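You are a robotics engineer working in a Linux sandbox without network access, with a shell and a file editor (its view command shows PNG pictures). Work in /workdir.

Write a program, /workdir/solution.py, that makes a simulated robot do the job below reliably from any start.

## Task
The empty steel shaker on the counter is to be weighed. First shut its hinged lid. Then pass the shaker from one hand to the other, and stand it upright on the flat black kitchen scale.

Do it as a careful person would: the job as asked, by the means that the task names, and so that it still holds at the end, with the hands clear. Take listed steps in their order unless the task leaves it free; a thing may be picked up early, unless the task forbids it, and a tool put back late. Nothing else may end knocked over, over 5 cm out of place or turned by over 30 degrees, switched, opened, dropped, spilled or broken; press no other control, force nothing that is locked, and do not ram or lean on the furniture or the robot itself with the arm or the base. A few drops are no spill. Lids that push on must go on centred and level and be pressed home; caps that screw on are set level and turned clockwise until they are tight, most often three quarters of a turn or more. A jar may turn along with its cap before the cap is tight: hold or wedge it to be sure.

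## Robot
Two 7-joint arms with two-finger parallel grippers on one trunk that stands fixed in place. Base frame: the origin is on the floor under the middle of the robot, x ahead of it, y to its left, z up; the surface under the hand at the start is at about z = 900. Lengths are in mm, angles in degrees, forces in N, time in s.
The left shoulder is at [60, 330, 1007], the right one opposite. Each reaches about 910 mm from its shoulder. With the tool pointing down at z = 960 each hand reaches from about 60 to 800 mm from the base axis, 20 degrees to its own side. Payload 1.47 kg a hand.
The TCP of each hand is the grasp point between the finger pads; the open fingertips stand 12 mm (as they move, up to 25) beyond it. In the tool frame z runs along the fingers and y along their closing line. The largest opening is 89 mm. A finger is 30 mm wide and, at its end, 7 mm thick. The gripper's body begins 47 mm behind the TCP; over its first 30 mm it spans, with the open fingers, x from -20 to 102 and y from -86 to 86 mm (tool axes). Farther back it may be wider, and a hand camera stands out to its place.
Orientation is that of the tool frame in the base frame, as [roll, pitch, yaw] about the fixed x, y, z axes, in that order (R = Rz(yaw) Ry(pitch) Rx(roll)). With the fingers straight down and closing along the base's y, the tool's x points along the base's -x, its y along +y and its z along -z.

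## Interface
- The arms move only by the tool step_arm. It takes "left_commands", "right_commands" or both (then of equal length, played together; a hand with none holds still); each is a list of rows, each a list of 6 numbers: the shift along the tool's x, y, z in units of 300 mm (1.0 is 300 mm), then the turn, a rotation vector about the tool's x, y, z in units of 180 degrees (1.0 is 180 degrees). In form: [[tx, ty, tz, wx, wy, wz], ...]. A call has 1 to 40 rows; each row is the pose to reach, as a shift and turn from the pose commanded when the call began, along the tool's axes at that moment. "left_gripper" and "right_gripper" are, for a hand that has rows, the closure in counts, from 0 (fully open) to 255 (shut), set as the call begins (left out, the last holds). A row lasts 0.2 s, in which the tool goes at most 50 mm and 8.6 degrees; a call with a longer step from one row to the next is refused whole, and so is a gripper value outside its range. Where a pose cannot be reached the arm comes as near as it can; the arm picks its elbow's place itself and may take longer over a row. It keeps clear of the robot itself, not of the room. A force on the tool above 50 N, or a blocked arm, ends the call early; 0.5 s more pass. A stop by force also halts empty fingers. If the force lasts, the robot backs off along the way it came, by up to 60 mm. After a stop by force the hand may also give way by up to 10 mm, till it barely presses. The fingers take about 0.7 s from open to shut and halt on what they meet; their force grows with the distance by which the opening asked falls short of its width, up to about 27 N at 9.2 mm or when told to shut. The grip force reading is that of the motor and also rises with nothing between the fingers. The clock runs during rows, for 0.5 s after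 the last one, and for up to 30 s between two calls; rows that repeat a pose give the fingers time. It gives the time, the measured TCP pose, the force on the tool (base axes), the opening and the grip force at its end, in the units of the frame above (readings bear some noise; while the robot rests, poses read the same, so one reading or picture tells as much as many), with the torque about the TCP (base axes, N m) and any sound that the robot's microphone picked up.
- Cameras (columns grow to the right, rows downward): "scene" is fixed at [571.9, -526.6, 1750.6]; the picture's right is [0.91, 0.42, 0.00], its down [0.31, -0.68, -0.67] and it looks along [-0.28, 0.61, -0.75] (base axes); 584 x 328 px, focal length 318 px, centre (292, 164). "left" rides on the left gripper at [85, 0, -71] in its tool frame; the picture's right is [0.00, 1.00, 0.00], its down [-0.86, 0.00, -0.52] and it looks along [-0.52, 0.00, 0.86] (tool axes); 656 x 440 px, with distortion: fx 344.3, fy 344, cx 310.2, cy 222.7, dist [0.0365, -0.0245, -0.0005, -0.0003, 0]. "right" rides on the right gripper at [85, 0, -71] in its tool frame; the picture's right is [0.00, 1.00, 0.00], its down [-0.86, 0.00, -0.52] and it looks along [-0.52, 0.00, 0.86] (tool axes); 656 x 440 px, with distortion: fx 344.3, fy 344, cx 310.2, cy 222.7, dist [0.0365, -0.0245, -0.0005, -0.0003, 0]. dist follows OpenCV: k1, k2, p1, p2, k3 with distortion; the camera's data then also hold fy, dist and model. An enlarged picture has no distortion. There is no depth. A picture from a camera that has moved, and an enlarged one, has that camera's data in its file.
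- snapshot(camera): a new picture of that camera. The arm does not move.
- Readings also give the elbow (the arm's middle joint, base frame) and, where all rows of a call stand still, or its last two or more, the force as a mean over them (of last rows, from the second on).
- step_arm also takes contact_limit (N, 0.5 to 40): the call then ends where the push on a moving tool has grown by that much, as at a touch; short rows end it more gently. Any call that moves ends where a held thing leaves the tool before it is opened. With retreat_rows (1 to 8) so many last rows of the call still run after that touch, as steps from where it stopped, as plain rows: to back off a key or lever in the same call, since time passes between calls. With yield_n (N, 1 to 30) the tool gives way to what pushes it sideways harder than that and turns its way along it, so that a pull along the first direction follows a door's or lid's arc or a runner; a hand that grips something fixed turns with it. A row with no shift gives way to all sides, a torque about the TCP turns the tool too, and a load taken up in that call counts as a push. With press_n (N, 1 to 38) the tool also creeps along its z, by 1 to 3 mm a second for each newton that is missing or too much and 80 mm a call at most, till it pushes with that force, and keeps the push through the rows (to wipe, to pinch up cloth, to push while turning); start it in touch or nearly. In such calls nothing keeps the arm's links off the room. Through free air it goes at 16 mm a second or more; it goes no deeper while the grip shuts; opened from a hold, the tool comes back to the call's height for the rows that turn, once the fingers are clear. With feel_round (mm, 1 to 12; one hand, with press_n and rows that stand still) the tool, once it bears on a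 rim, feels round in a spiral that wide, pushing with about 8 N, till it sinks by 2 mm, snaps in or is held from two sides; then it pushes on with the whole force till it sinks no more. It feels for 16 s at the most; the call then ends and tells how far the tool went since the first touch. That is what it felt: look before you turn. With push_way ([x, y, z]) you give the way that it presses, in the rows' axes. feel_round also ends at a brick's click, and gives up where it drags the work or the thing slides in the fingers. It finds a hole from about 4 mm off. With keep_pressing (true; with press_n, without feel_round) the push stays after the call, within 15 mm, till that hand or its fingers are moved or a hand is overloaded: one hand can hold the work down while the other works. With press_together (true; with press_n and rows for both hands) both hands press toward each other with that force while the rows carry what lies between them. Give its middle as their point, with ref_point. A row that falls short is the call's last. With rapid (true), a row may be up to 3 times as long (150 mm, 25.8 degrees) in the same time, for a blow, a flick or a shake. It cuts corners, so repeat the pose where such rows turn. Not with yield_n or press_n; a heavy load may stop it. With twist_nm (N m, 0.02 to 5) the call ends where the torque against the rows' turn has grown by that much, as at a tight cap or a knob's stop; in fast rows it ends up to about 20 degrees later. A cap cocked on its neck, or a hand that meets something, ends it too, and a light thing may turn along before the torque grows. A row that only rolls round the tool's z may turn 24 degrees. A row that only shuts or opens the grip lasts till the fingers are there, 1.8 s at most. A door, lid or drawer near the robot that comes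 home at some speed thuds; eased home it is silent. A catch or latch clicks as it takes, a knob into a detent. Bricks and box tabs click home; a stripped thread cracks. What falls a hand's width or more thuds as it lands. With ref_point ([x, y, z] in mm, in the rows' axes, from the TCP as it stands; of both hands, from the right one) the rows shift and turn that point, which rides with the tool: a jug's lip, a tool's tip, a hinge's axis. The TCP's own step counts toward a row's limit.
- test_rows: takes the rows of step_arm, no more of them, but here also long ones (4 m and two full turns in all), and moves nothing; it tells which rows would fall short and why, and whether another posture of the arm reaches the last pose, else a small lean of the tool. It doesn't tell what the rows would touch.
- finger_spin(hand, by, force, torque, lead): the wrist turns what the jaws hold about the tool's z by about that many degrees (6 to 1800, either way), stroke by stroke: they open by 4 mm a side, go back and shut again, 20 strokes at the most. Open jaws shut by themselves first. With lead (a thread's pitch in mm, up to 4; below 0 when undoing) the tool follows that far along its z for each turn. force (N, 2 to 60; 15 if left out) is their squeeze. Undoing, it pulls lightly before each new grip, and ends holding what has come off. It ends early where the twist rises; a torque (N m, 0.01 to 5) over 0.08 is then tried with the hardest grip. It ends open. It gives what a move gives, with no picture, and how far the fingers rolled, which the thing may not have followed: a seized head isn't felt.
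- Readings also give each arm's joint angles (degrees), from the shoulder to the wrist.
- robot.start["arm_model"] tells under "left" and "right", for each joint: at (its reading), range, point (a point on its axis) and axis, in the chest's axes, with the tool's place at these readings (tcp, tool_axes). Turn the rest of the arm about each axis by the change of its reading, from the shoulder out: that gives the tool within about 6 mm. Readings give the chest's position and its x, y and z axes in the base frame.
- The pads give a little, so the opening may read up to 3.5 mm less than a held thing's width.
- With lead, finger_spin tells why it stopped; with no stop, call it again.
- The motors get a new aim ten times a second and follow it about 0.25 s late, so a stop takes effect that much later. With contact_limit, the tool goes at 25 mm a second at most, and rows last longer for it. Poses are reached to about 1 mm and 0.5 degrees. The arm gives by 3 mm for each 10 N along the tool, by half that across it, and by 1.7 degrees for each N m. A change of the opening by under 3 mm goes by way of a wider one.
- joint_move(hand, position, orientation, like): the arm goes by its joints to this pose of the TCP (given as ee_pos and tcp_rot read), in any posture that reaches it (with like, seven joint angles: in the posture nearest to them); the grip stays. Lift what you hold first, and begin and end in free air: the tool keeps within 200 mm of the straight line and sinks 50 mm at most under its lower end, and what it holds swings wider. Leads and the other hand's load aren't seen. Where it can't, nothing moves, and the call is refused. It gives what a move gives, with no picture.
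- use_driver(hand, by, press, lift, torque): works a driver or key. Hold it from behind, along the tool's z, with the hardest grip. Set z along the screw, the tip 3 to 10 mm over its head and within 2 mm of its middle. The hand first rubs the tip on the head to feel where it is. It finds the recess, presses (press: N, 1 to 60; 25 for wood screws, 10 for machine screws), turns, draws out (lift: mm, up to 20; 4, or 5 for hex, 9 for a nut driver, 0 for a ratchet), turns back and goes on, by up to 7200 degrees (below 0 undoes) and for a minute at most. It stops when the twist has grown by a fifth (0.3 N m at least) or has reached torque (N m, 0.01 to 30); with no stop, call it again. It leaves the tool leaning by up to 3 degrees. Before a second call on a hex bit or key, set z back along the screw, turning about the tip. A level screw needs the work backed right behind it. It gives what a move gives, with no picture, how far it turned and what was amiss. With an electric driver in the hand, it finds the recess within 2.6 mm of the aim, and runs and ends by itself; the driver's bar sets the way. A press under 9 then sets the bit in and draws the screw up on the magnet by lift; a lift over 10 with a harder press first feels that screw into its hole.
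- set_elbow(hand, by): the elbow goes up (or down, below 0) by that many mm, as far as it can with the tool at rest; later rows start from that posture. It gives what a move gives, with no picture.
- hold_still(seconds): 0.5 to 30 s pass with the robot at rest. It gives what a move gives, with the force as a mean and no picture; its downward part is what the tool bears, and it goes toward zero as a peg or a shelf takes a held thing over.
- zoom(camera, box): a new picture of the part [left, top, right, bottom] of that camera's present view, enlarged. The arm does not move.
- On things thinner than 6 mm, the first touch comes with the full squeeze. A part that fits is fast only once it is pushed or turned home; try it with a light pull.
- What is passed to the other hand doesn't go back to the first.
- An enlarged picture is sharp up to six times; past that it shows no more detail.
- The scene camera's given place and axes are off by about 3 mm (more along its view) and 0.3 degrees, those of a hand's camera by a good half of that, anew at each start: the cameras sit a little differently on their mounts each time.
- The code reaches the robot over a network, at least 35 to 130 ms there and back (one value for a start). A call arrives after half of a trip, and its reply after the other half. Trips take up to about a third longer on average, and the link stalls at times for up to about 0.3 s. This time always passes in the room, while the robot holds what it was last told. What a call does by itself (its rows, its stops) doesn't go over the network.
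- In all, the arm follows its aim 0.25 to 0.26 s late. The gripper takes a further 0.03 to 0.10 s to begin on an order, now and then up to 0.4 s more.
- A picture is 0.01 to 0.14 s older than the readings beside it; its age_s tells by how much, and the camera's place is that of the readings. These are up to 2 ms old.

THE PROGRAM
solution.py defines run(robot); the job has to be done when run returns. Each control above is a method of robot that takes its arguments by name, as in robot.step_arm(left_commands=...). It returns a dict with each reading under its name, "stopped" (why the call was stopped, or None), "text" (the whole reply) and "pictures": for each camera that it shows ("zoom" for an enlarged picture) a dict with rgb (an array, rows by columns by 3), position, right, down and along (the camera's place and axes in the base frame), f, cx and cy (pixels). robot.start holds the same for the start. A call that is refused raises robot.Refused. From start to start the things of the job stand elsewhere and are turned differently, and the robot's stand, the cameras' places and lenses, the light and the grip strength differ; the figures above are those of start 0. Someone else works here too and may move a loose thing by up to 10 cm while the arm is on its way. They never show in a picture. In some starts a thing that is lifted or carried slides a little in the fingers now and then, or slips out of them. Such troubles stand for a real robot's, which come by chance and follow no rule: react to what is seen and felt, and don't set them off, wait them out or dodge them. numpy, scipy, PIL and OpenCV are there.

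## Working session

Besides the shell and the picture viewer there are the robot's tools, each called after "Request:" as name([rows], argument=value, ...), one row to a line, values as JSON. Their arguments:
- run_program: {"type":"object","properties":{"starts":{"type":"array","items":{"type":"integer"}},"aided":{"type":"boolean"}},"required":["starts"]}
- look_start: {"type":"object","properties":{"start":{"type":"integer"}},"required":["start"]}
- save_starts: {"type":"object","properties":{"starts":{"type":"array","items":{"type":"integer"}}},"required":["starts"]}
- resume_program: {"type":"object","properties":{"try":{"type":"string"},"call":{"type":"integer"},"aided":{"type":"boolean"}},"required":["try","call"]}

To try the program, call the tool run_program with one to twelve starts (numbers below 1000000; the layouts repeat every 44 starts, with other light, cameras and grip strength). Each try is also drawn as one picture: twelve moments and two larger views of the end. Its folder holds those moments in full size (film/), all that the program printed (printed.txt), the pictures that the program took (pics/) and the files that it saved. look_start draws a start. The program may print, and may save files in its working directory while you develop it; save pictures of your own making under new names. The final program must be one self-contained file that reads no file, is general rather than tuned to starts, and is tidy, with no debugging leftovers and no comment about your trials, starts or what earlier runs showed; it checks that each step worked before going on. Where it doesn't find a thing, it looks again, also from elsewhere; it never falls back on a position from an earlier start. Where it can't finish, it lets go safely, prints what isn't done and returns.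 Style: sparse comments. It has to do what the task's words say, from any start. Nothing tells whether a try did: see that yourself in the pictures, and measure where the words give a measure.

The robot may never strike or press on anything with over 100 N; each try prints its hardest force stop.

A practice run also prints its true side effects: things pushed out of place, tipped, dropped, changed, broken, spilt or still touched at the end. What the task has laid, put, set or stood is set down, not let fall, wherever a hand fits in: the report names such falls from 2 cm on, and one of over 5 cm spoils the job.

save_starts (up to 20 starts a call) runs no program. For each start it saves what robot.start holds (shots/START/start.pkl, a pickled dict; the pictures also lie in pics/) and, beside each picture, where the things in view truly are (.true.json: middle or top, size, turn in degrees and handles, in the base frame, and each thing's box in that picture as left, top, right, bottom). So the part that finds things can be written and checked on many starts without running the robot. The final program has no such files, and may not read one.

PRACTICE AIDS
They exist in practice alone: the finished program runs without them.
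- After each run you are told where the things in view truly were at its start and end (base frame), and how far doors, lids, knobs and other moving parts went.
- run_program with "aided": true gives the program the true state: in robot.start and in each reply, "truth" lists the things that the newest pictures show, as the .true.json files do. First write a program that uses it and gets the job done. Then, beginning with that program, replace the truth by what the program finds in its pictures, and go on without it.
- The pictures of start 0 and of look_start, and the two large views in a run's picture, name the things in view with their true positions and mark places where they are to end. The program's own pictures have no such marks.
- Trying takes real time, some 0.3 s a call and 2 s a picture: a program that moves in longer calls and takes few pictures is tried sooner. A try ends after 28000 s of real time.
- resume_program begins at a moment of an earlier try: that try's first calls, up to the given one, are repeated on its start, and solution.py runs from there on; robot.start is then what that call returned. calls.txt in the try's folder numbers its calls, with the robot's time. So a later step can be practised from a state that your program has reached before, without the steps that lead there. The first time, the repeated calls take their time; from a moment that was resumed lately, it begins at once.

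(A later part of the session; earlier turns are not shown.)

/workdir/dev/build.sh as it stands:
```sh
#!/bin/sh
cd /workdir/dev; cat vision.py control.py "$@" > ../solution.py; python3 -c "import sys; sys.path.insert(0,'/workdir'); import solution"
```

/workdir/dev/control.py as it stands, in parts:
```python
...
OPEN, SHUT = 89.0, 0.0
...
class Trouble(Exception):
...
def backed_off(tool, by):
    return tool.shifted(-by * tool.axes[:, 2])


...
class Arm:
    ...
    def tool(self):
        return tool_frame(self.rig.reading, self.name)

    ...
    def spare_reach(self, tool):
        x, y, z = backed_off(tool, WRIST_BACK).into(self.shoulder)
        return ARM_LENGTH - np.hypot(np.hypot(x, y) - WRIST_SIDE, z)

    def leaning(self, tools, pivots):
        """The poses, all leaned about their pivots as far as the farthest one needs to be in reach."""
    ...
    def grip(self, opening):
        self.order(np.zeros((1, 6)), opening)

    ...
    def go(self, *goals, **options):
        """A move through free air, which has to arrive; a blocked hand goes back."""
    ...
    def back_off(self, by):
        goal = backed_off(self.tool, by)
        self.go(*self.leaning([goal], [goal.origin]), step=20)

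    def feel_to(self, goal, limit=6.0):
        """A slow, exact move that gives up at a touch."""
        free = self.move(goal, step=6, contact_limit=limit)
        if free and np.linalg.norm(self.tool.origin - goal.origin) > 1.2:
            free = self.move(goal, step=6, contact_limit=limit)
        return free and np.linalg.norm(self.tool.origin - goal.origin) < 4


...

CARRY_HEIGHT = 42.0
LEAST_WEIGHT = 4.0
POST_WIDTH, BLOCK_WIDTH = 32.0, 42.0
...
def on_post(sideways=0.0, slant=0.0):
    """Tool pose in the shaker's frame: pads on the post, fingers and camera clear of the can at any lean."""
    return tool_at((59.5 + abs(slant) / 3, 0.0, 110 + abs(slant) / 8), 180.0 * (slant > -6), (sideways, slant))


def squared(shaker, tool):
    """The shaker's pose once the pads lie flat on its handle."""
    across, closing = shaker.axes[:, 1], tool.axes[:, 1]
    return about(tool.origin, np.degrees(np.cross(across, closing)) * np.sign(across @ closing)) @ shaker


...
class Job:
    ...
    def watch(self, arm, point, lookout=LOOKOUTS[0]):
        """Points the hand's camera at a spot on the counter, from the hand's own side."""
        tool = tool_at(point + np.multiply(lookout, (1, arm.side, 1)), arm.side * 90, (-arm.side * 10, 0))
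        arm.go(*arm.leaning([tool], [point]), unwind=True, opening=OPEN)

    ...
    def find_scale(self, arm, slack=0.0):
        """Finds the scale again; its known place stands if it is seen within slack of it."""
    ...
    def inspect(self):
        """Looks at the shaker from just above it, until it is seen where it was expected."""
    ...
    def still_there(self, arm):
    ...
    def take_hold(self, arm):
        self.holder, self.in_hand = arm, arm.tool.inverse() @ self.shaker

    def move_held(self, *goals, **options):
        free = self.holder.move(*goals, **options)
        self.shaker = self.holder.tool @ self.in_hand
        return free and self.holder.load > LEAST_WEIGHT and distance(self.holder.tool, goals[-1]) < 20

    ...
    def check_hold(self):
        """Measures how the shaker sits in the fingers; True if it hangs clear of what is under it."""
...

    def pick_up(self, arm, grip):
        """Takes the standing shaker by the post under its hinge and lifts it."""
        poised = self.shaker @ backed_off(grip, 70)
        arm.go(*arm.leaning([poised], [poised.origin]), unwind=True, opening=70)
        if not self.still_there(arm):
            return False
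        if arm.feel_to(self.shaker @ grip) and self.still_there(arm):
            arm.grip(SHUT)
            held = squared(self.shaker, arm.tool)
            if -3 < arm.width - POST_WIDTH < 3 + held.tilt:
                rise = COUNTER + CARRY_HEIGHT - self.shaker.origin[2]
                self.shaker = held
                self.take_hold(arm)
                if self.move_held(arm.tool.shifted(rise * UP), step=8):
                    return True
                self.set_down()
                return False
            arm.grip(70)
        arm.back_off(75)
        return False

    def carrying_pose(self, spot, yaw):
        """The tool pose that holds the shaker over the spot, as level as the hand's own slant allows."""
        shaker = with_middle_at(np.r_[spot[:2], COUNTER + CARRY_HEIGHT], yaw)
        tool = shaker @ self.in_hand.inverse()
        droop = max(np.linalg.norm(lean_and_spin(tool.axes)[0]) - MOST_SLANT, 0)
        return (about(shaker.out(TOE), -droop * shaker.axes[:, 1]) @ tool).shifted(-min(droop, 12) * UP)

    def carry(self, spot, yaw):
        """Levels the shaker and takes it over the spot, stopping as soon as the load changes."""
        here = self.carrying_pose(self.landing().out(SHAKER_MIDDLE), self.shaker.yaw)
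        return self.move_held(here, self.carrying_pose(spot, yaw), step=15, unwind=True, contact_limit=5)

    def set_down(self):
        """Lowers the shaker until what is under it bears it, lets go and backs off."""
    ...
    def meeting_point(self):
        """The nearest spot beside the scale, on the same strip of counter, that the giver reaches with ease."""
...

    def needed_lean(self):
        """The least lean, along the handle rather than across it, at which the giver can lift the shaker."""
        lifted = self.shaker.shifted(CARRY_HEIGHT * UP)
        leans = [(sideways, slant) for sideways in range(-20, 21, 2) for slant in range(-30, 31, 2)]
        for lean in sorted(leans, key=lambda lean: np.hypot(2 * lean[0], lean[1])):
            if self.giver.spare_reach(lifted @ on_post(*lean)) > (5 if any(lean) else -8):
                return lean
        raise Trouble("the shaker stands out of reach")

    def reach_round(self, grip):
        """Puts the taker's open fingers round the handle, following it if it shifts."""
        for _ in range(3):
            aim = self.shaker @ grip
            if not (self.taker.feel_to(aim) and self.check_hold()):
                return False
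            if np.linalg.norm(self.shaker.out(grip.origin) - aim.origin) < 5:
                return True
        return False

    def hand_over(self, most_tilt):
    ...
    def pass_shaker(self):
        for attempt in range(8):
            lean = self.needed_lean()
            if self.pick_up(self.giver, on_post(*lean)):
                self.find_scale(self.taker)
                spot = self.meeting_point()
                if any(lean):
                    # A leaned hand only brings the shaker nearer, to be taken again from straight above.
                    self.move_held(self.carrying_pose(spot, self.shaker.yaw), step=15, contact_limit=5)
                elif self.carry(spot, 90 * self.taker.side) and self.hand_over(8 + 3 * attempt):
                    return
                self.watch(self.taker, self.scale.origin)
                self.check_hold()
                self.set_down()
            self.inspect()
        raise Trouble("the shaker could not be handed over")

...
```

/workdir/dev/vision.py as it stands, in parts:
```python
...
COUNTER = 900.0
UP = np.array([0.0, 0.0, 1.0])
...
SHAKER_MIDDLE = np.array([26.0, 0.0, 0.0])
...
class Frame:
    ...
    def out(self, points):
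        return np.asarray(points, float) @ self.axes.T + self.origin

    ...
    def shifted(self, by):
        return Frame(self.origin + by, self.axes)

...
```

```bash
cd /workdir; ls runs | tail -5; tail -n 3 solution.py | cut -c1-100; for s in 3 18; do echo == $s; awk '/pick_up/{f=1} f' runs/023_start$s/log.txt | awk '/hand_over/{exit} 1' | grep -v "find_scale\|watch<\|inspect<" | sed -E 's/the force on the tool changed by as much as was a//; s/<[a-z_]+//; s/\[[-0-9 ]{19,}\]//' | cut -c1-150; done
```

```text
020_start41
022_start38
022_start41
023_start18
023_start3
    try: _real_run(_Spy(robot))
    finally:
        open('log.txt', 'w').write('\n'.join(_OUT) + '\n'); _pk.dump(_PICS, open('pics.pkl', 'wb'))
== 3
30 61.2 pick_up l [514 324 1080] [55 13 -9] F[0 1 -0] T0.04 w69.8/0  
    > still_there refine 1 [503.1 306.0 900.0] yaw 54.3 tilt 0.0 lid 0 m 0.77/308 ERR[-0.7 -0.5 0.0] 0.3 true tilt 0 lid -0.0
32 65.2 pick_up l [526 337 1012] [54 13 -9] F[1 -0 -0] T0.03 w69.8/0  
    > still_there refine 1 [502.1 306.3 900.0] yaw 53.1 tilt 0.0 lid 0 m 0.86/198 ERR[-1.1 -0.2 0.0] -0.9 true tilt 0 lid -0.0
34 66.7 pick_up l [526 338 1012] [54 13 -9] F[2 2 -0] T0.20 w31.7/28  
35 68.9 pick_up l [525 337 1054] [54 13 -9] F[0 0 -10] T0.22 w31.7/28  
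37 72.8 pass_shaker l [513 262 1054] [54 13 -9] F[-0 0 -10] T0.23 w31.7/28  
    > check_hold track_shaker 2 [501.0 244.2 937.4] yaw 54.5 tilt 10.8 lid 0 m 0.83/344 ERR[-0.6 -0.0 1.8] 0.5 true tilt 10 lid -0.0
41 81.4 set_down l [526 280 1013] [55 12 -9] F[-2 -0 -5] T0.41 w31.7/27  STOP  
42 82.8 set_down l [527 280 1013] [55 13 -10] F[-0 0 -0] T0.01 w88.2/0  
43 84.8 set_down l [513 263 1089] [55 13 -10] F[0 -1 -1] T0.01 w88.2/0  
    > find_shaker search_shaker 1 [502.9 249.3 900.0] yaw 57.0 tilt 0.0 lid 0 m 0.87/231 ERR[0.1 2.1 0.0] 3.0 true tilt 0 lid -0.0
46 97.9 pick_up l [511 276 1079] [57 3 -9] F[0 0 0] T0.02 w69.6/0  
    > still_there refine 1 [504.1 249.3 900.0] yaw 56.3 tilt 0.0 lid 0 m 0.81/340 ERR[0.8 0.7 0.0] 2.3 true tilt 0 lid -0.0
48 101.9 pick_up l [525 279 1012] [56 3 -9] F[-0 0 1] T0.01 w69.6/0  
49 103.1 pick_up l [524 279 1011] [56 4 -10] F[0 1 -0] T0.01 w69.6/0  
    > still_there refine 1 [502.9 247.8 900.0] yaw 54.4 tilt 0.0 lid 0 m 0.80/190 ERR[-1.0 -0.4 0.0] 0.4 true tilt 0 lid -0.0
51 105.2 pick_up l [524 280 1011] [56 4 -9] F[-1 2 2] T0.66 w35.5/27  
52 107.4 pick_up l [522 279 1053] [56 4 -10] F[-0 -0 -10] T0.24 w31.9/27  
54 109.2 pass_shaker l [511 263 1053] [56 7 -5] F[1 -0 -10] T0.23 w31.9/27  
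    > check_hold track_shaker 2 [492.7 233.6 939.2] yaw 56.1 tilt 2.3 lid 0 m 0.75/354 ERR[-0.7 -1.9 0.4] 0.1 true tilt 2 lid -0.0
58 117.1 set_down l [512 267 1013] [56 6 -4] F[1 1 -6] T0.05 w31.9/28  STOP  
59 118.3 set_down l [512 266 1012] [56 6 -5] F[-0 1 -1] T0.04 w88.8/0  
60 120.3 set_down l [506 257 1092] [56 6 -5] F[1 0 -0] T0.07 w88.8/0  
    > find_shaker search_shaker 1 [491.5 236.0 900.0] yaw 57.7 tilt 0.0 lid 0 m 0.87/232 ERR[1.1 1.1 0.0] 1.7 true tilt 0 lid -0.0
63 133.4 pick_up l [497 244 1075] [58 24 -15] F[-0 -0 -0] T0.03 w69.9/0  
    > still_there refine 1 [492.5 235.7 900.0] yaw 55.7 tilt 0.0 lid 0 m 0.75/217 ERR[1.5 -1.0 0.0] -0.3 true tilt 0 lid -0.0
65 137.4 pick_up l [517 271 1013] [55 23 -16] F[-0 -0 0] T0.04 w69.9/0  
    > still_there refine 1 [490.5 234.3 900.0] yaw 54.4 tilt 0.0 lid 0 m 0.86/175 ERR[-0.8 -0.9 0.0] -1.6 true tilt 0 lid -0.0
67 139.3 pick_up l [516 271 1013] [55 23 -16] F[-2 1 -0] T0.03 w32.0/28  
68 141.5 pick_up l [517 270 1055] [55 23 -16] F[1 0 -9] T0.06 w32.0/28  
70 142.9 pass_shaker l [516 267 1056] [55 23 -16] F[0 1 -6] T0.20 w32.0/28  
    > check_hold track_shaker 2 [518.4 269.4 933.3] yaw 55.6 tilt 28.9 lid 0 m 0.76/364 ERR[0.5 -0.4 1.1] 0.6 true tilt 29 lid -0.0
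74 148.2 set_down l [526 283 1045] [55 23 -16] F[-0 0 -10] T0.06 w32.0/28  STOP  
75 155.6 set_down l [555 322 1014] [56 23 -16] F[2 -1 -6] T0.13 w32.0/28  STOP  
76 157.3 set_down l [556 323 1014] [55 23 -16] F[0 -1 -6] T0.13 w32.0/28  STOP  
77 158.5 set_down l [555 324 1014] [55 23 -16] F[0 0 0] T0.03 w88.9/0  
78 160.5 set_down l [534 293 1085] [55 23 -16] F[0 0 0] T0.05 w88.9/0  
    > find_shaker search_shaker 1 [531.2 287.1 900.0] yaw 54.9 tilt 0.0 lid 0 m 0.85/233 ERR[0.8 -1.0 0.0] -0.1 true tilt 0 lid -0.0
81 168.9 pick_up l [544 342 1076] [-125 -19 -6] F[-0 0 -0] T0.04 w69.6/0  
    > still_there refine 1 [530.0 287.5 900.0] yaw 53.4 tilt 0.0 lid 0 m 0.82/165 ERR[0.4 -0.7 0.0] -1.6 true tilt 0 lid -0.0
83 172.9 pick_up l [554 316 1011] [-126 -19 -5] F[0 0 0] T0.03 w69.6/0  
84 174.1 pick_up l [552 318 1012] [-127 -19 -6] F[1 0 0] T0.02 w69.6/0  
    > still_there refine 1 [530.4 288.4 900.0] yaw 54.5 tilt 0.0 lid 0 m 0.91/114 ERR[1.4 0.2 0.0] -0.5 true tilt 0 lid -0.0
86 176.0 pick_up l [550 320 1012] [-126 -18 -5] F[-5 3 2] T0.96 w42.1/26  
87 178.2 pick_up l [552 318 1054] [-127 -19 -6] F[-0 0 -10] T0.31 w32.1/28  
89 181.9 pass_shaker l [509 261 1054] [-125 -10 7] F[-0 -1 -9] T0.26 w32.1/28  
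    > check_hold track_shaker 2 [489.1 230.0 918.0] yaw 54.8 tilt 0.1 lid 0 m 0.78/359 ERR[1.3 -1.8 0.5] -0.2 true tilt 1 lid -0.0
93 187.3 set_down l [509 262 1037] [-125 -10 7] F[1 -0 -8] T0.16 w32.1/28  STOP  
94 188.5 set_down l [509 260 1038] [-125 -10 7] F[0 -0 -1] T0.04 w88.3/0  
95 190.5 set_down l [517 275 1115] [-125 -10 7] F[0 -0 -0] T0.02 w88.3/0  
    > find_shaker search_shaker 1 [486.1 230.1 900.0] yaw 56.9 tilt 0.0 lid 0 m 0.90/231 ERR[0.1 1.1 0.0] 1.9 true tilt 0 lid -0.0
98 199.0 pick_up l [483 258 1076] [57 3 -21] F[1 -1 -1] T0.04 w69.6/0  
    > still_there refine 1 [487.1 230.1 900.0] yaw 54.3 tilt 0.0 lid 0 m 0.78/320 ERR[0.7 -1.2 0.0] -0.7 true tilt 0 lid -0.0
100 203.0 pick_up l [509 261 1011] [54 2 -21] F[0 -0 0] T0.00 w69.6/0  
    > still_there refine 1 [487.4 227.5 900.0] yaw 56.9 tilt 0.0 lid 0 m 0.86/191 ERR[-1.3 -1.5 0.0] 1.9 true tilt 0 lid -0.0
102 204.9 pick_up l [508 263 1012] [54 3 -19] F[-4 2 3] T1.07 w42.4/25  
103 207.1 pick_up l [508 263 1054] [54 2 -21] F[0 0 -10] T0.29 w32.1/28  
105 209.0 pass_shaker l [512 262 1054] [53 10 -8] F[1 0 -10] T0.24 w32.1/28  
    > check_hold track_shaker 2 [498.4 240.2 931.4] yaw 53.0 tilt 8.5 lid 0 m 0.76/371 ERR[-1.2 -2.6 0.1] -0.0 true tilt 8 lid -0.0
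109 217.3 set_down l [523 277 1018] [52 10 -8] F[0 -0 -7] T0.14 w32.1/28  STOP  
110 218.5 set_down l [524 276 1018] [52 10 -9] F[1 0 0] T0.04 w88.3/0  
111 220.5 set_down l [512 262 1096] [52 10 -9] F[-0 0 1] T0.02 w88.3/0  
    > find_shaker search_shaker 1 [500.1 245.3 900.0] yaw 52.7 tilt 0.0 lid 0 m 0.87/229 ERR[0.9 -0.9 0.0] -0.3 true tilt 0 lid -0.0
114 229.3 pick_up l [541 301 1076] [-127 -19 15] F[0 -1 1] T0.06 w69.5/0  
    > still_there refine 1 [499.8 245.3 900.0] yaw 52.6 tilt 0.0 lid 0 m 0.82/137 ERR[0.7 -0.7 0.0] -0.4 true tilt 0 lid -0.0
116 233.2 pick_up l [526 279 1013] [-127 -19 14] F[0 -0 -0] T0.04 w69.5/0  
    > still_there refine 1 [500.6 246.6 900.0] yaw 52.6 tilt 0.0 lid 0 m 0.98/93 ERR[2.2 -0.5 0.0] -0.4 true tilt 0 lid -0.0
118 234.7 pick_up l [525 279 1013] [-127 -19 14] F[-1 1 1] T0.29 w31.9/28  
119 236.9 pick_up l [526 279 1056] [-127 -19 14] F[-0 0 -11] T0.28 w31.9/28  
121 238.9 pass_shaker l [515 261 1054] [-127 -19 14] F[-1 0 -10] T0.33 w31.9/28  
    > check_hold track_shaker 2 [486.9 224.6 942.3] yaw 52.9 tilt 2.7 lid 0 m 0.75/370 ERR[-0.3 -0.5 -0.4] -0.1 true tilt 0 lid -0.0
125 247.8 set_down l [511 257 1013] [-127 -19 15] F[-2 2 -1] T0.12 w31.9/28  
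126 249.8 set_down l [512 258 1013] [-127 -19 15] F[0 0 -0] T0.01 w88.7/0  
127 251.8 set_down l [530 284 1082] [-127 -19 14] F[0 -0 -0] T0.04 w88.7/0  
    > find_shaker search_shaker 1 [486.3 223.4 900.0] yaw 52.7 tilt 0.0 lid 0 m 0.88/229 ERR[0.3 -1.0 0.0] 0.7 true tilt 0 lid -0.0
130 255.8 pick_up l [506 250 1079] [-127 0 -0] F[-0 -0 1] T0.02 w70.2/0  
    > still_there refine 1 [486.6 224.3 900.0] yaw 52.1 tilt 0.0 lid 0 m 0.93/103 ERR[1.2 -1.0 0.0] 0.1 true tilt 0 lid -0.0
132 259.7 pick_up l [507 250 1010] [-128 -0 0] F[-1 -1 -1] T0.05 w70.2/0  
    > still_there refine 1 [486.2 224.5 900.0] yaw 52.6 tilt 0.0 lid 0 m 0.96/81 ERR[1.2 -0.3 0.0] 0.6 true tilt 0 lid -0.0
134 261.1 pick_up l [508 251 1011] [-128 -0 0] F[1 3 1] T0.09 w32.0/28  
135 263.3 pick_up l [508 250 1052] [-128 -0 0] F[-0 -0 -10] T0.24 w32.0/28  
137 268.6 carry l [495 218 1056] [5 -0 -0] F[-0 1 -0] T0.06 w33.3/0  STOP  
    > check_hold track_shaker 2 [526.4 219.3 901.6] yaw -174.7 tilt 0.2 lid 0 m 0.75/387 ERR[0.5 -0.1 1.7] -2.7 true tilt 0 lid -0.0
141 271.7 set_down l [496 217 1056] [5 -0 0] F[0 1 2] T0.14 w30.1/28  STOP  
142 272.9 set_down l [495 217 1056] [5 -0 0] F[-0 -1 -0] T0.04 w88.9/0  
143 274.9 set_down l [496 218 1136] [5 -0 0] F[-1 0 1] T0.02 w88.9/0 [0 -4 13 93 1 91 18] 
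    > find_shaker search_shaker 1 [527.7 219.3 900.0] yaw -174.5 tilt 0.0 lid 0 m 0.81/232 ERR[0.4 0.4 0.0] -0.5 true tilt 0 lid -0.0
146 278.4 pick_up l [496 216 1079] [6 0 0] F[-1 0 0] T0.05 w70.1/0  
    > still_there refine 1 [527.5 219.2 900.0] yaw -174.3 tilt 0.0 lid 0 m 0.96/102 ERR[0.6 0.6 0.0] -0.3 true tilt 0 lid -0.0
148 282.3 pick_up l [493 217 1010] [6 -0 0] F[0 -0 -0] T0.04 w70.1/0  
149 283.5 pick_up l [494 216 1009] [5 -0 0] F[1 1 0] T0.04 w70.1/0  
    > still_there refine 1 [527.3 219.0 900.0] yaw -174.3 tilt 0.0 lid 0 m 0.97/79 ERR[0.8 0.7 0.0] -0.3 true tilt 0 lid -0.0
151 285.0 pick_up l [493 216 1010] [5 0 -0] F[-3 2 2] T0.06 w31.8/28  
152 287.2 pick_up l [494 216 1051] [5 0 0] F[0 -0 -10] T0.22 w31.8/28  
154 291.2 carry l [489 194 1052] [90 0 -0] F[0 -0 -10] T0.26 w31.8/27  
== 18
28 59.8 pick_up l [505 307 1080] [94 16 1] F[0 -0 -0] T0.02 w70.1/0  
    > still_there refine 1 [505.1 284.4 900.0] yaw 94.1 tilt 0.0 lid 0 m 0.79/302 ERR[-0.6 1.0 0.0] 0.1 true tilt 0 lid -0.0
30 63.7 pick_up l [500 323 1011] [94 16 1] F[-1 -0 -1] T0.04 w70.1/0  
31 65.0 pick_up l [502 322 1012] [94 16 1] F[0 0 1] T0.03 w70.1/0  
    > still_there refine 1 [505.9 283.7 900.0] yaw 94.9 tilt 0.0 lid 0 m 0.88/196 ERR[-1.3 0.8 0.0] 0.9 true tilt 0 lid -0.0
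33 66.4 pick_up l [502 322 1012] [94 16 1] F[-1 0 0] T0.08 w32.2/28  
34 68.6 pick_up l [503 323 1054] [94 16 1] F[-1 1 -10] T0.13 w32.2/28  
36 75.5 pass_shaker l [487 173 1055] [94 16 1] F[0 0 -11] T0.16 w32.2/27  
    > check_hold track_shaker 2 [488.0 166.4 933.6] yaw 94.3 tilt 19.5 lid 0 m 0.87/321 ERR[-0.7 0.6 -0.7] 0.3 true tilt 19 lid -0.0
40 85.0 set_down l [484 215 1014] [94 15 1] F[0 -0 -3] T0.42 w32.2/28  STOP  
41 86.2 set_down l [484 216 1015] [94 16 1] F[1 -0 -0] T0.03 w88.7/0  
42 88.2 set_down l [485 195 1092] [94 16 1] F[0 -0 -0] T0.03 w88.7/0  
    > find_shaker search_shaker 1 [485.9 178.1 900.0] yaw 96.6 tilt 0.0 lid 0 m 0.81/231 ERR[2.1 2.5 0.0] 2.6 true tilt 0 lid -0.0
45 101.1 pick_up l [476 204 1081] [97 9 -5] F[0 -0 0] T0.03 w70.1/0  
    > still_there refine 1 [486.5 175.4 900.0] yaw 95.8 tilt 0.0 lid 0 m 0.79/334 ERR[-0.5 1.6 0.0] 1.8 true tilt 0 lid -0.0
47 105.1 pick_up l [483 212 1011] [96 9 -5] F[-1 -0 -0] T0.05 w70.1/0  
    > still_there refine 1 [487.6 175.0 900.0] yaw 95.7 tilt 0.0 lid 0 m 0.91/196 ERR[-1.1 0.5 0.0] 1.7 true tilt 0 lid -0.0
49 107.0 pick_up l [482 213 1012] [95 8 -4] F[-1 2 3] T0.72 w35.3/27  
50 109.2 pick_up l [481 212 1053] [96 9 -5] F[0 0 -10] T0.27 w31.9/27  
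52 111.6 pass_shaker l [486 171 1053] [96 8 0] F[0 -0 -10] T0.22 w31.9/27  
    > check_hold track_shaker 2 [490.7 140.9 936.5] yaw 95.8 tilt 5.8 lid 0 m 0.86/335 ERR[-1.1 -1.1 -1.3] -0.2 true tilt 5 lid -0.0
56 119.5 set_down l [484 183 1014] [96 7 0] F[-0 -0 -4] T0.20 w31.9/27  STOP  
57 120.9 set_down l [484 183 1014] [96 8 0] F[1 0 -0] T0.04 w88.9/0  
58 122.9 set_down l [484 172 1092] [96 8 0] F[-0 0 -0] T0.03 w88.9/0  
    > find_shaker search_shaker 1 [488.5 147.7 900.0] yaw 93.3 tilt 0.0 lid 0 m 0.79/230 ERR[2.6 -2.4 0.0] -2.7 true tilt 0 lid -0.0
61 135.8 pick_up l [488 158 1075] [94 28 2] F[0 0 1] T0.02 w69.7/0  
    > still_there refine 1 [487.0 146.0 900.0] yaw 95.6 tilt 0.0 lid 0 m 0.72/220 ERR[1.1 0.6 0.0] -0.4 true tilt 0 lid -0.0
63 139.7 pick_up l [483 188 1013] [96 28 3] F[-0 1 -0] T0.01 w69.7/0  
    > still_there refine 1 [488.5 143.6 900.0] yaw 96.9 tilt 0.0 lid 0 m 0.87/173 ERR[-1.5 0.2 0.0] 0.9 true tilt 0 lid -0.0
65 141.6 pick_up l [482 189 1013] [96 28 3] F[2 0 0] T0.20 w32.2/28  
66 143.8 pick_up l [482 188 1054] [96 28 3] F[-0 -0 -9] T0.09 w32.2/28  
68 145.5 pass_shaker l [486 180 1058] [95 28 3] F[-2 1 -6] T0.20 w32.2/28  STOP  
    > check_hold track_shaker 2 [484.6 187.1 933.9] yaw 95.3 tilt 30.4 lid 0 m 0.82/306 ERR[0.4 0.0 -0.5] 0.3 true tilt 31 lid -0.0
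72 149.6 set_down l [485 192 1053] [95 28 3] F[0 1 -6] T0.13 w32.2/28  STOP  
73 152.6 set_down l [484 206 1045] [96 28 3] F[0 1 -5] T0.14 w32.2/28  STOP  
74 159.1 set_down l [478 246 1015] [96 27 3] F[0 2 -5] T0.03 w32.2/28  STOP  
75 160.7 set_down l [478 246 1015] [96 28 3] F[0 -0 0] T0.04 w88.6/0  
76 162.8 set_down l [481 208 1085] [95 28 3] F[0 0 -0] T0.06 w88.6/0  
    > find_shaker search_shaker 1 [480.2 204.5 900.0] yaw 97.6 tilt 0.0 lid 0 m 0.81/231 ERR[2.6 3.2 0.0] 2.6 true tilt 0 lid -0.0
79 171.5 pick_up l [455 253 1077] [-82 -10 -18] F[-0 -0 1] T0.02 w69.7/0  
    > still_there refine 1 [480.3 204.4 900.0] yaw 94.0 tilt 0.0 lid 0 m 0.80/163 ERR[2.6 0.9 0.0] -1.0 true tilt 0 lid -0.0
81 175.4 pick_up l [477 241 1011] [-86 -11 -17] F[0 -0 0] T0.02 w69.7/0  
    > still_there refine 1 [479.9 204.6 900.0] yaw 95.2 tilt 0.0 lid 0 m 0.94/114 ERR[2.7 1.9 0.0] 0.2 true tilt 0 lid -0.0
83 177.3 pick_up l [477 241 1012] [-86 -11 -15] F[-4 1 2] T0.70 w40.5/24  
84 180.2 pick_up l [476 243 1054] [-86 -11 -16] F[0 -0 -9] T0.30 w32.1/28  
86 184.0 pass_shaker l [488 169 1053] [-84 -12 -2] F[-0 -1 -10] T0.26 w32.1/28  
    > check_hold track_shaker 2 [491.7 130.5 939.6] yaw 95.7 tilt 0.5 lid 0 m 0.86/325 ERR[3.4 0.3 0.7] -0.3 true tilt 1 lid -0.0
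90 191.9 set_down l [488 168 1016] [-84 -13 -2] F[1 0 -8] T0.09 w32.1/28  STOP  
91 193.8 set_down l [489 169 1015] [-84 -12 -2] F[0 -0 0] T0.05 w88.7/0  
92 195.8 set_down l [486 185 1093] [-84 -12 -2] F[1 -1 0] T0.05 w88.7/0  
    > find_shaker search_shaker 1 [491.7 129.7 900.0] yaw 97.7 tilt 0.0 lid 0 m 0.82/226 ERR[2.8 2.0 0.0] 1.7 true tilt 0 lid -0.0
95 204.1 pick_up l [469 149 1077] [98 16 -14] F[-1 -1 -0] T0.05 w69.8/0  
    > still_there refine 1 [491.9 126.5 900.0] yaw 94.8 tilt 0.0 lid 0 m 0.78/315 ERR[-0.4 0.5 0.0] -1.2 true tilt 0 lid -0.0
97 208.2 pick_up l [489 165 1012] [95 15 -14] F[0 -0 1] T0.01 w69.8/0  
    > still_there refine 1 [493.2 126.1 900.0] yaw 97.1 tilt 0.0 lid 0 m 0.90/190 ERR[-0.9 0.6 0.0] 1.1 true tilt 0 lid -0.0
99 210.1 pick_up l [488 165 1014] [94 15 -13] F[-3 1 5] T0.93 w42.3/26  
100 212.3 pick_up l [487 163 1053] [95 16 -14] F[0 1 -10] T0.26 w31.8/28  
102 214.1 pass_shaker l [487 175 1056] [93 13 0] F[-1 -1 -9] T0.16 w31.8/28  
    > check_hold track_shaker 2 [489.4 157.3 928.8] yaw 93.1 tilt 13.7 lid 0 m 0.86/337 ERR[-1.5 -0.7 -0.4] 0.1 true tilt 13 lid -0.0
106 222.8 set_down l [487 206 1021] [93 13 0] F[-1 0 -7] T0.07 w31.8/28  STOP  
107 224.0 set_down l [487 205 1021] [93 13 0] F[-0 -0 -0] T0.03 w89.0/0  
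108 225.9 set_down l [488 187 1098] [93 13 0] F[0 0 1] T0.04 w89.0/0  
    > find_shaker search_shaker 1 [488.1 167.6 900.0] yaw 95.8 tilt 0.0 lid 0 m 0.83/230 ERR[1.7 3.4 0.0] 2.8 true tilt 0 lid -0.0
111 234.3 pick_up l [481 238 1076] [-84 -24 -2] F[-0 0 1] T0.07 w70.0/0  
    > still_there refine 1 [488.9 168.1 900.0] yaw 93.1 tilt 0.0 lid 0 m 0.86/142 ERR[2.2 1.0 0.0] 0.1 true tilt 0 lid -0.0
113 238.2 pick_up l [486 210 1013] [-87 -24 -1] F[-1 1 1] T0.04 w70.0/0  
    > still_there refine 1 [488.8 168.2 900.0] yaw 93.0 tilt 0.0 lid 0 m 0.98/93 ERR[2.3 1.1 0.0] 0.0 true tilt 0 lid -0.0
115 239.6 pick_up l [487 210 1014] [-87 -23 -1] F[1 -0 3] T0.16 w32.0/28  
116 241.7 pick_up l [487 210 1054] [-87 -24 -1] F[1 0 -10] T0.33 w32.0/29  
118 244.0 pass_shaker l [488 174 1056] [-87 -24 -1] F[-0 -0 -10] T0.30 w32.0/28  
    > check_hold track_shaker 2 [489.8 126.4 942.6] yaw 93.2 tilt 3.5 lid 0 m 0.87/334 ERR[1.2 0.4 -1.6] 0.2 true tilt 0 lid -0.0
122 252.2 set_down l [488 172 1014] [-87 -24 -1] F[0 1 -8] T0.33 w32.0/28  STOP  
123 253.3 set_down l [488 171 1013] [-87 -23 -1] F[0 -0 -0] T0.04 w88.8/0  
124 255.4 set_down l [485 203 1086] [-87 -23 -2] F[0 -0 0] T0.01 w88.8/0  
    > find_shaker search_shaker 1 [488.8 129.4 900.0] yaw 95.7 tilt 0.0 lid 0 m 0.78/227 ERR[2.4 2.6 0.0] 2.7 true tilt 0 lid -0.0
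127 259.1 pick_up l [486 163 1081] [-84 0 0] F[-1 -0 -0] T0.03 w69.9/0  
    > still_there refine 1 [489.4 129.7 900.0] yaw 93.7 tilt 0.0 lid 0 m 0.94/103 ERR[2.7 0.8 0.0] 0.7 true tilt 0 lid -0.0
129 263.0 pick_up l [487 163 1010] [-87 -0 -0] F[-0 0 0] T0.03 w69.9/0  
    > still_there refine 1 [489.7 129.5 900.0] yaw 93.1 tilt 0.0 lid 0 m 0.96/74 ERR[2.6 0.3 0.0] 0.1 true tilt 0 lid -0.0
131 264.9 pick_up l [488 163 1010] [-87 -0 -0] F[0 -1 0] T0.08 w31.9/28  
132 267.1 pick_up l [487 163 1051] [-87 0 -0] F[-0 0 -11] T0.23 w31.9/28  
134 273.5 carry l [491 100 1053] [90 -0 -0] F[0 1 -10] T0.22 w31.9/28  
```

```bash
cd /workdir/dev; python3 - <<'E'
s=open('control.py').read()
def rep(a,b,n=1):
    global s
    assert s.count(a)==n,(a,s.count(a))
    s=s.replace(a,b)
def cut(a,b,new):
    global s
    i=s.index(a); j=s.index(b,i)
    s=s[:i]+new+s[j:]

cut('    def pick_up(self, arm, grip):','    def carrying_pose(','''    def grasp(self, arm, grip):
        """Takes the standing shaker by the post under its hinge."""
        poised = self.shaker @ backed_off(grip, 70)
        arm.go(*arm.leaning([poised], [poised.origin]), unwind=True, opening=70)
        if not self.still_there(arm):
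            return False
        if arm.feel_to(self.shaker @ grip) and self.still_there(arm):
            arm.grip(SHUT)
            held = squared(self.shaker, arm.tool)
            if -3 < arm.width - POST_WIDTH < 3 + held.tilt:
                self.shaker = held
                self.take_hold(arm)
                return True
            arm.grip(70)
        arm.back_off(75)
        return False

    def pick_up(self, arm, grip):
        if not self.grasp(arm, grip):
            return False
        rise = COUNTER + CARRY_HEIGHT - self.shaker.origin[2]
        lifted = self.move_held(arm.tool.shifted(rise * UP), step=8)
        if not lifted:
            self.set_down()
        return lifted

''')
cut('    def needed_lean(self):','    def reach_round(','''    def needed_lean(self):
        """The least lean, along the handle rather than across it, at which the giver reaches the post."""
        raised = self.shaker.shifted(SKIM_HEIGHT * UP)
        leans = [(sideways, slant) for sideways in range(-20, 21, 2) for slant in range(-30, 31, 2)]
        for lean in sorted(leans, key=lambda lean: np.hypot(2 * lean[0], lean[1])):
            if self.giver.spare_reach(raised @ on_post(*lean)) > 0:
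                return lean
        raise Trouble("the shaker stands out of reach")

    def draw_near(self):
        """Skims a far shaker over the counter to where it can be lifted from straight above."""
        if self.grasp(self.giver, on_post(*self.needed_lean())):
            goal = self.carrying_pose(self.meeting_point(), self.shaker.yaw)
            self.move_held(self.giver.tool.shifted(SKIM_HEIGHT * UP), step=8)
            self.move_held(goal.shifted((SKIM_HEIGHT - CARRY_HEIGHT) * UP), step=15, contact_limit=12)
            self.check_hold()
            self.set_down()

''')
cut('            lean = self.needed_lean()\n','                self.watch(self.taker, self.scale.origin)\n                self.check_hold()','''            if self.giver.spare_reach(self.shaker.shifted(CARRY_HEIGHT * UP) @ on_post()) < -8:
                self.draw_near()
            elif self.pick_up(self.giver, on_post()):
                self.find_scale(self.taker)
                if self.carry(self.meeting_point(), 90 * self.taker.side) and self.hand_over(8 + 3 * attempt):
                    return
''')
rep('CARRY_HEIGHT = 42.0\n','CARRY_HEIGHT, SKIM_HEIGHT = 42.0, 10.0\n')
open('control.py','w').write(s)
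E
cat > force_far.py <<'E'

_pass = Job.pass_shaker
def _push_away(self):
    far = self.scale.origin[0] > 600
    spot, lean = ((745, 225), (0, -26)) if far else ((625, -55), (10, -16))
    keep = self.meeting_point, self.needed_lean
    self.meeting_point, self.needed_lean = (lambda: np.array(spot, float)), (lambda: lean)
    for _ in range(3):
        self.draw_near(); self.inspect()
        if np.linalg.norm(self.shaker.out(SHAKER_MIDDLE)[:2] - spot) < 20: break
    self.meeting_point, self.needed_lean = keep
    _pass(self)
Job.pass_shaker = _push_away
E
./build.sh force_far.py debug.py; sed -n '/# ---- the hand-over/,/# ---- the scale/p' control.py
```

```text
    # ---- the hand-over

    def meeting_point(self):
        """The nearest spot beside the scale, on the same strip of counter, that the giver reaches with ease."""
        side = self.giver.side
        corners = self.scale.out([(x * SCALE[0], y * SCALE[1], 0) for x in (-1, 1) for y in (-1, 1)])
        nearest = (side * corners[:, 1]).max() + 105
        ahead = np.clip(EASY_REACH, corners[:, 0].min() + 55, self.scale.origin[0])
        spots = [(ahead, side * y) for y in np.arange(nearest, nearest + 400, 10)]
        reach = [self.giver.spare_reach(tool_at((x, y - 35 * side, COUNTER + 235), 90 * side)) for x, y in spots]
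        return np.array(spots[np.argmax(np.minimum(reach, 0))])

    def needed_lean(self):
        """The least lean, along the handle rather than across it, at which the giver reaches the post."""
        raised = self.shaker.shifted(SKIM_HEIGHT * UP)
        leans = [(sideways, slant) for sideways in range(-20, 21, 2) for slant in range(-30, 31, 2)]
        for lean in sorted(leans, key=lambda lean: np.hypot(2 * lean[0], lean[1])):
            if self.giver.spare_reach(raised @ on_post(*lean)) > 0:
                return lean
        raise Trouble("the shaker stands out of reach")

    def draw_near(self):
        """Skims a far shaker over the counter to where it can be lifted from straight above."""
        if self.grasp(self.giver, on_post(*self.needed_lean())):
            goal = self.carrying_pose(self.meeting_point(), self.shaker.yaw)
            self.move_held(self.giver.tool.shifted(SKIM_HEIGHT * UP), step=8)
            self.move_held(goal.shifted((SKIM_HEIGHT - CARRY_HEIGHT) * UP), step=15, contact_limit=12)
            self.check_hold()
            self.set_down()

    def reach_round(self, grip):
        """Puts the taker's open fingers round the handle, following it if it shifts."""
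        for _ in range(3):
            aim = self.shaker @ grip
            if not (self.taker.feel_to(aim) and self.check_hold()):
                return False
            if np.linalg.norm(self.shaker.out(grip.origin) - aim.origin) < 5:
                return True
        return False

    def hand_over(self, most_tilt):
        giver, taker = self.giver, self.taker
        if not self.check_hold() or self.shaker.tilt > most_tilt:
            return False
        grip = behind_handle(70.5, 46.0, 42 + 0.7 * self.shaker.tilt)
        taker.go(self.shaker @ backed_off(grip, 150), self.shaker @ backed_off(grip, 75), opening=OPEN)
        if self.check_hold() and self.reach_round(grip):
            taker.grip(SHUT)
            if abs(taker.width - BLOCK_WIDTH) < 3 and self.check_hold():
                self.take_hold(taker)
                giver.grip(70)
                self.passed = True
                giver.back_off(75)
                return True
            taker.grip(OPEN)
        taker.back_off(80)
        return False

    def pass_shaker(self):
        for attempt in range(8):
            if self.giver.spare_reach(self.shaker.shifted(CARRY_HEIGHT * UP) @ on_post()) < -8:
                self.draw_near()
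            elif self.pick_up(self.giver, on_post()):
                self.find_scale(self.taker)
                if self.carry(self.meeting_point(), 90 * self.taker.side) and self.hand_over(8 + 3 * attempt):
                    return
                self.watch(self.taker, self.scale.origin)
                self.check_hold()
                self.set_down()
            self.inspect()
        raise Trouble("the shaker could not be handed over")

    # ---- the scale
```

Request:
run_program(starts=[41,43,85], aided=true)

```text
start 41: the program ran to its end; ended at 196 s after 101 calls; force stops 0; side effects: none; picture: runs/024_start41/film.png
truly, at the start (base frame, mm): shaker lid middle [705.0, 235.0, 1088.0], turned to 100.0 degrees (shut 0.0, open 100.0); steel shaker middle [671.0, 232.0, 965.0], turned 5.0 degrees; kitchen scale pan top [658.0, -268.0, 918.0], turned -90.0 degrees
truly, at the end (base frame, mm): shaker lid middle [658.0, -250.0, 1045.0], turned to -0.0 degrees (shut 0.0, open 100.0); steel shaker middle [658.0, -270.0, 983.0], turned -90.0 degrees; kitchen scale tare button middle [554.0, -323.0, 919.0], slid to -0.0 (shut 0.0, open 2.0); kitchen scale middle [640.0, -268.0, 909.0], turned -90.0 degrees; sponge middle [570.0, -660.0, 916.0]; lane three send button middle [807.0, 120.0, 902.0], slid to -0.0 (shut 0.0, open 2.0); lane five send button middle [829.0, -344.0, 902.0], slid to -0.0 (shut 0.0, open 2.0); lane two send button middle [821.0, 352.0, 902.0], slid to -0.0 (shut 0.0, open 2.0); lane six send button middle [863.0, -577.0, 902.0], slid to -0.0 (shut 0.0, open 2.0); lane four send button middle [811.0, -112.0, 902.0], slid to -0.0 (shut 0.0, open 2.0)
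truly, parts that move: shaker lid turns from 0 (shut) to 100 (open) degrees: 100 at the start, -0 to 100 on the way, -0 at the end; kitchen scale tare button slides from 0 (shut) to 2 (open) mm: -0 at the start, -0 to -0 on the way, -0 at the end; lane five send button slides from 0 (shut) to 2 (open) mm: -0 at the start, -0 to -0 on the way, -0 at the end; lane six send button slides from 0 (shut) to 2 (open) mm: -0 at the start, -0 to -0 on the way, -0 at the end; lane three send button slides from 0 (shut) to 2 (open) mm: -0 at the start, -0 to -0 on the way, -0 at the end; lane two send button slides from 0 (shut) to 2 (open) mm: -0 at the start, -0 to -0 on the way, -0 at the end; lane four send button slides from 0 (shut) to 2 (open) mm: -0 at the start, -0 to -0 on the way, -0 at the end; lane one send button slides from 0 (shut) to 2 (open) mm: -0 at the start, -0 to -0 on the way, -0 at the end
Done: the lid is shut, and the shaker has changed hands and stands on the scale.

start 43: the program ran to its end; ended at 182 s after 98 calls; force stops 0; side effects: none; picture: runs/024_start43/film.png
truly, at the start (base frame, mm): shaker lid middle [584.0, -30.0, 1088.0], turned to 100.0 degrees (shut 0.0, open 100.0); steel shaker middle [582.0, 4.0, 965.0], turned -87.0 degrees; kitchen scale pan top [508.0, -241.0, 918.0], turned -90.0 degrees; kitchen scale tare button middle [404.0, -296.0, 919.0], slid to -0.0 (shut 0.0, open 2.0)
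truly, at the end (base frame, mm): shaker lid middle [508.0, -222.0, 1045.0], turned to -0.0 degrees (shut 0.0, open 100.0); steel shaker middle [508.0, -241.0, 983.0], turned -91.0 degrees; sponge middle [420.0, -560.0, 916.0]; kitchen scale tare button middle [404.0, -296.0, 919.0], slid to -0.0 (shut 0.0, open 2.0); kitchen scale middle [490.0, -241.0, 909.0], turned -90.0 degrees; lane four send button middle [661.0, -12.0, 902.0], slid to -0.0 (shut 0.0, open 2.0); lane three send button middle [657.0, 220.0, 902.0], slid to -0.0 (shut 0.0, open 2.0); lane six send button middle [713.0, -477.0, 902.0], slid to -0.0 (shut 0.0, open 2.0); lane five send button middle [679.0, -244.0, 902.0], slid to -0.0 (shut 0.0, open 2.0); sugar syrup pump middle [715.0, -760.0, 1093.0], slid to -0.0 (shut 0.0, open 18.0); coaster middle [450.0, -770.0, 915.0], turned -76.0 degrees
truly, parts that move: shaker lid turns from 0 (shut) to 100 (open) degrees: 100 at the start, -0 to 100 on the way, -0 at the end; kitchen scale tare button slides from 0 (shut) to 2 (open) mm: -0 at the start, -0 to -0 on the way, -0 at the end; lane six send button slides from 0 (shut) to 2 (open) mm: -0 at the start, -0 to -0 on the way, -0 at the end; lane five send button slides from 0 (shut) to 2 (open) mm: -0 at the start, -0 to -0 on the way, -0 at the end; sugar syrup pump slides from 0 (shut) to 18 (open) mm: -0 at the start, -0 to -0 on the way, -0 at the end; lane four send button slides from 0 (shut) to 2 (open) mm: -0 at the start, -0 to 1.8 on the way, -0 at the end; lane three send button slides from 0 (shut) to 2 (open) mm: -0 at the start, -0 to -0 on the way, -0 at the end; lane two send button slides from 0 (shut) to 2 (open) mm: -0 at the start, -0 to -0 on the way, -0 at the end
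Done: the lid is shut, and the shaker has changed hands and stands on the scale.

start 85: the program ran to its end; ended at 223 s after 118 calls; force stops 0; side effects: none; picture: runs/024_start85/film.png
truly, at the start (base frame, mm): shaker lid middle [705.0, 235.0, 1088.0], turned to 100.0 degrees (shut 0.0, open 100.0); steel shaker middle [671.0, 232.0, 965.0], turned 5.0 degrees; kitchen scale pan top [658.0, -268.0, 918.0], turned -90.0 degrees
truly, at the end (base frame, mm): shaker lid middle [658.0, -252.0, 1045.0], turned to -0.0 degrees (shut 0.0, open 100.0); steel shaker middle [658.0, -272.0, 983.0], turned -90.0 degrees; kitchen scale tare button middle [554.0, -323.0, 919.0], slid to -0.0 (shut 0.0, open 2.0); kitchen scale middle [640.0, -268.0, 909.0], turned -90.0 degrees; sponge middle [570.0, -660.0, 916.0]; lane three send button middle [807.0, 120.0, 902.0], slid to -0.0 (shut 0.0, open 2.0); lane five send button middle [829.0, -344.0, 902.0], slid to -0.0 (shut 0.0, open 2.0); lane six send button middle [863.0, -577.0, 902.0], slid to -0.0 (shut 0.0, open 2.0); lane two send button middle [821.0, 352.0, 902.0], slid to -0.0 (shut 0.0, open 2.0); lane four send button middle [811.0, -112.0, 902.0], slid to -0.0 (shut 0.0, open 2.0)
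truly, parts that move: shaker lid turns from 0 (shut) to 100 (open) degrees: 100 at the start, -0 to 100 on the way, -0 at the end; kitchen scale tare button slides from 0 (shut) to 2 (open) mm: -0 at the start, -0 to -0 on the way, -0 at the end; lane five send button slides from 0 (shut) to 2 (open) mm: -0 at the start, -0 to -0 on the way, -0 at the end; lane six send button slides from 0 (shut) to 2 (open) mm: -0 at the start, -0 to -0 on the way, -0 at the end; lane three send button slides from 0 (shut) to 2 (open) mm: -0 at the start, -0 to -0 on the way, -0 at the end; lane two send button slides from 0 (shut) to 2 (open) mm: -0 at the start, -0 to -0 on the way, -0 at the end; lane four send button slides from 0 (shut) to 2 (open) mm: -0 at the start, -0 to -0 on the way, -0 at the end; lane one send button slides from 0 (shut) to 2 (open) mm: -0 at the start, -0 to -0 on the way, -0 at the end
Done: the lid is shut, and the shaker has changed hands and stands on the scale.
```

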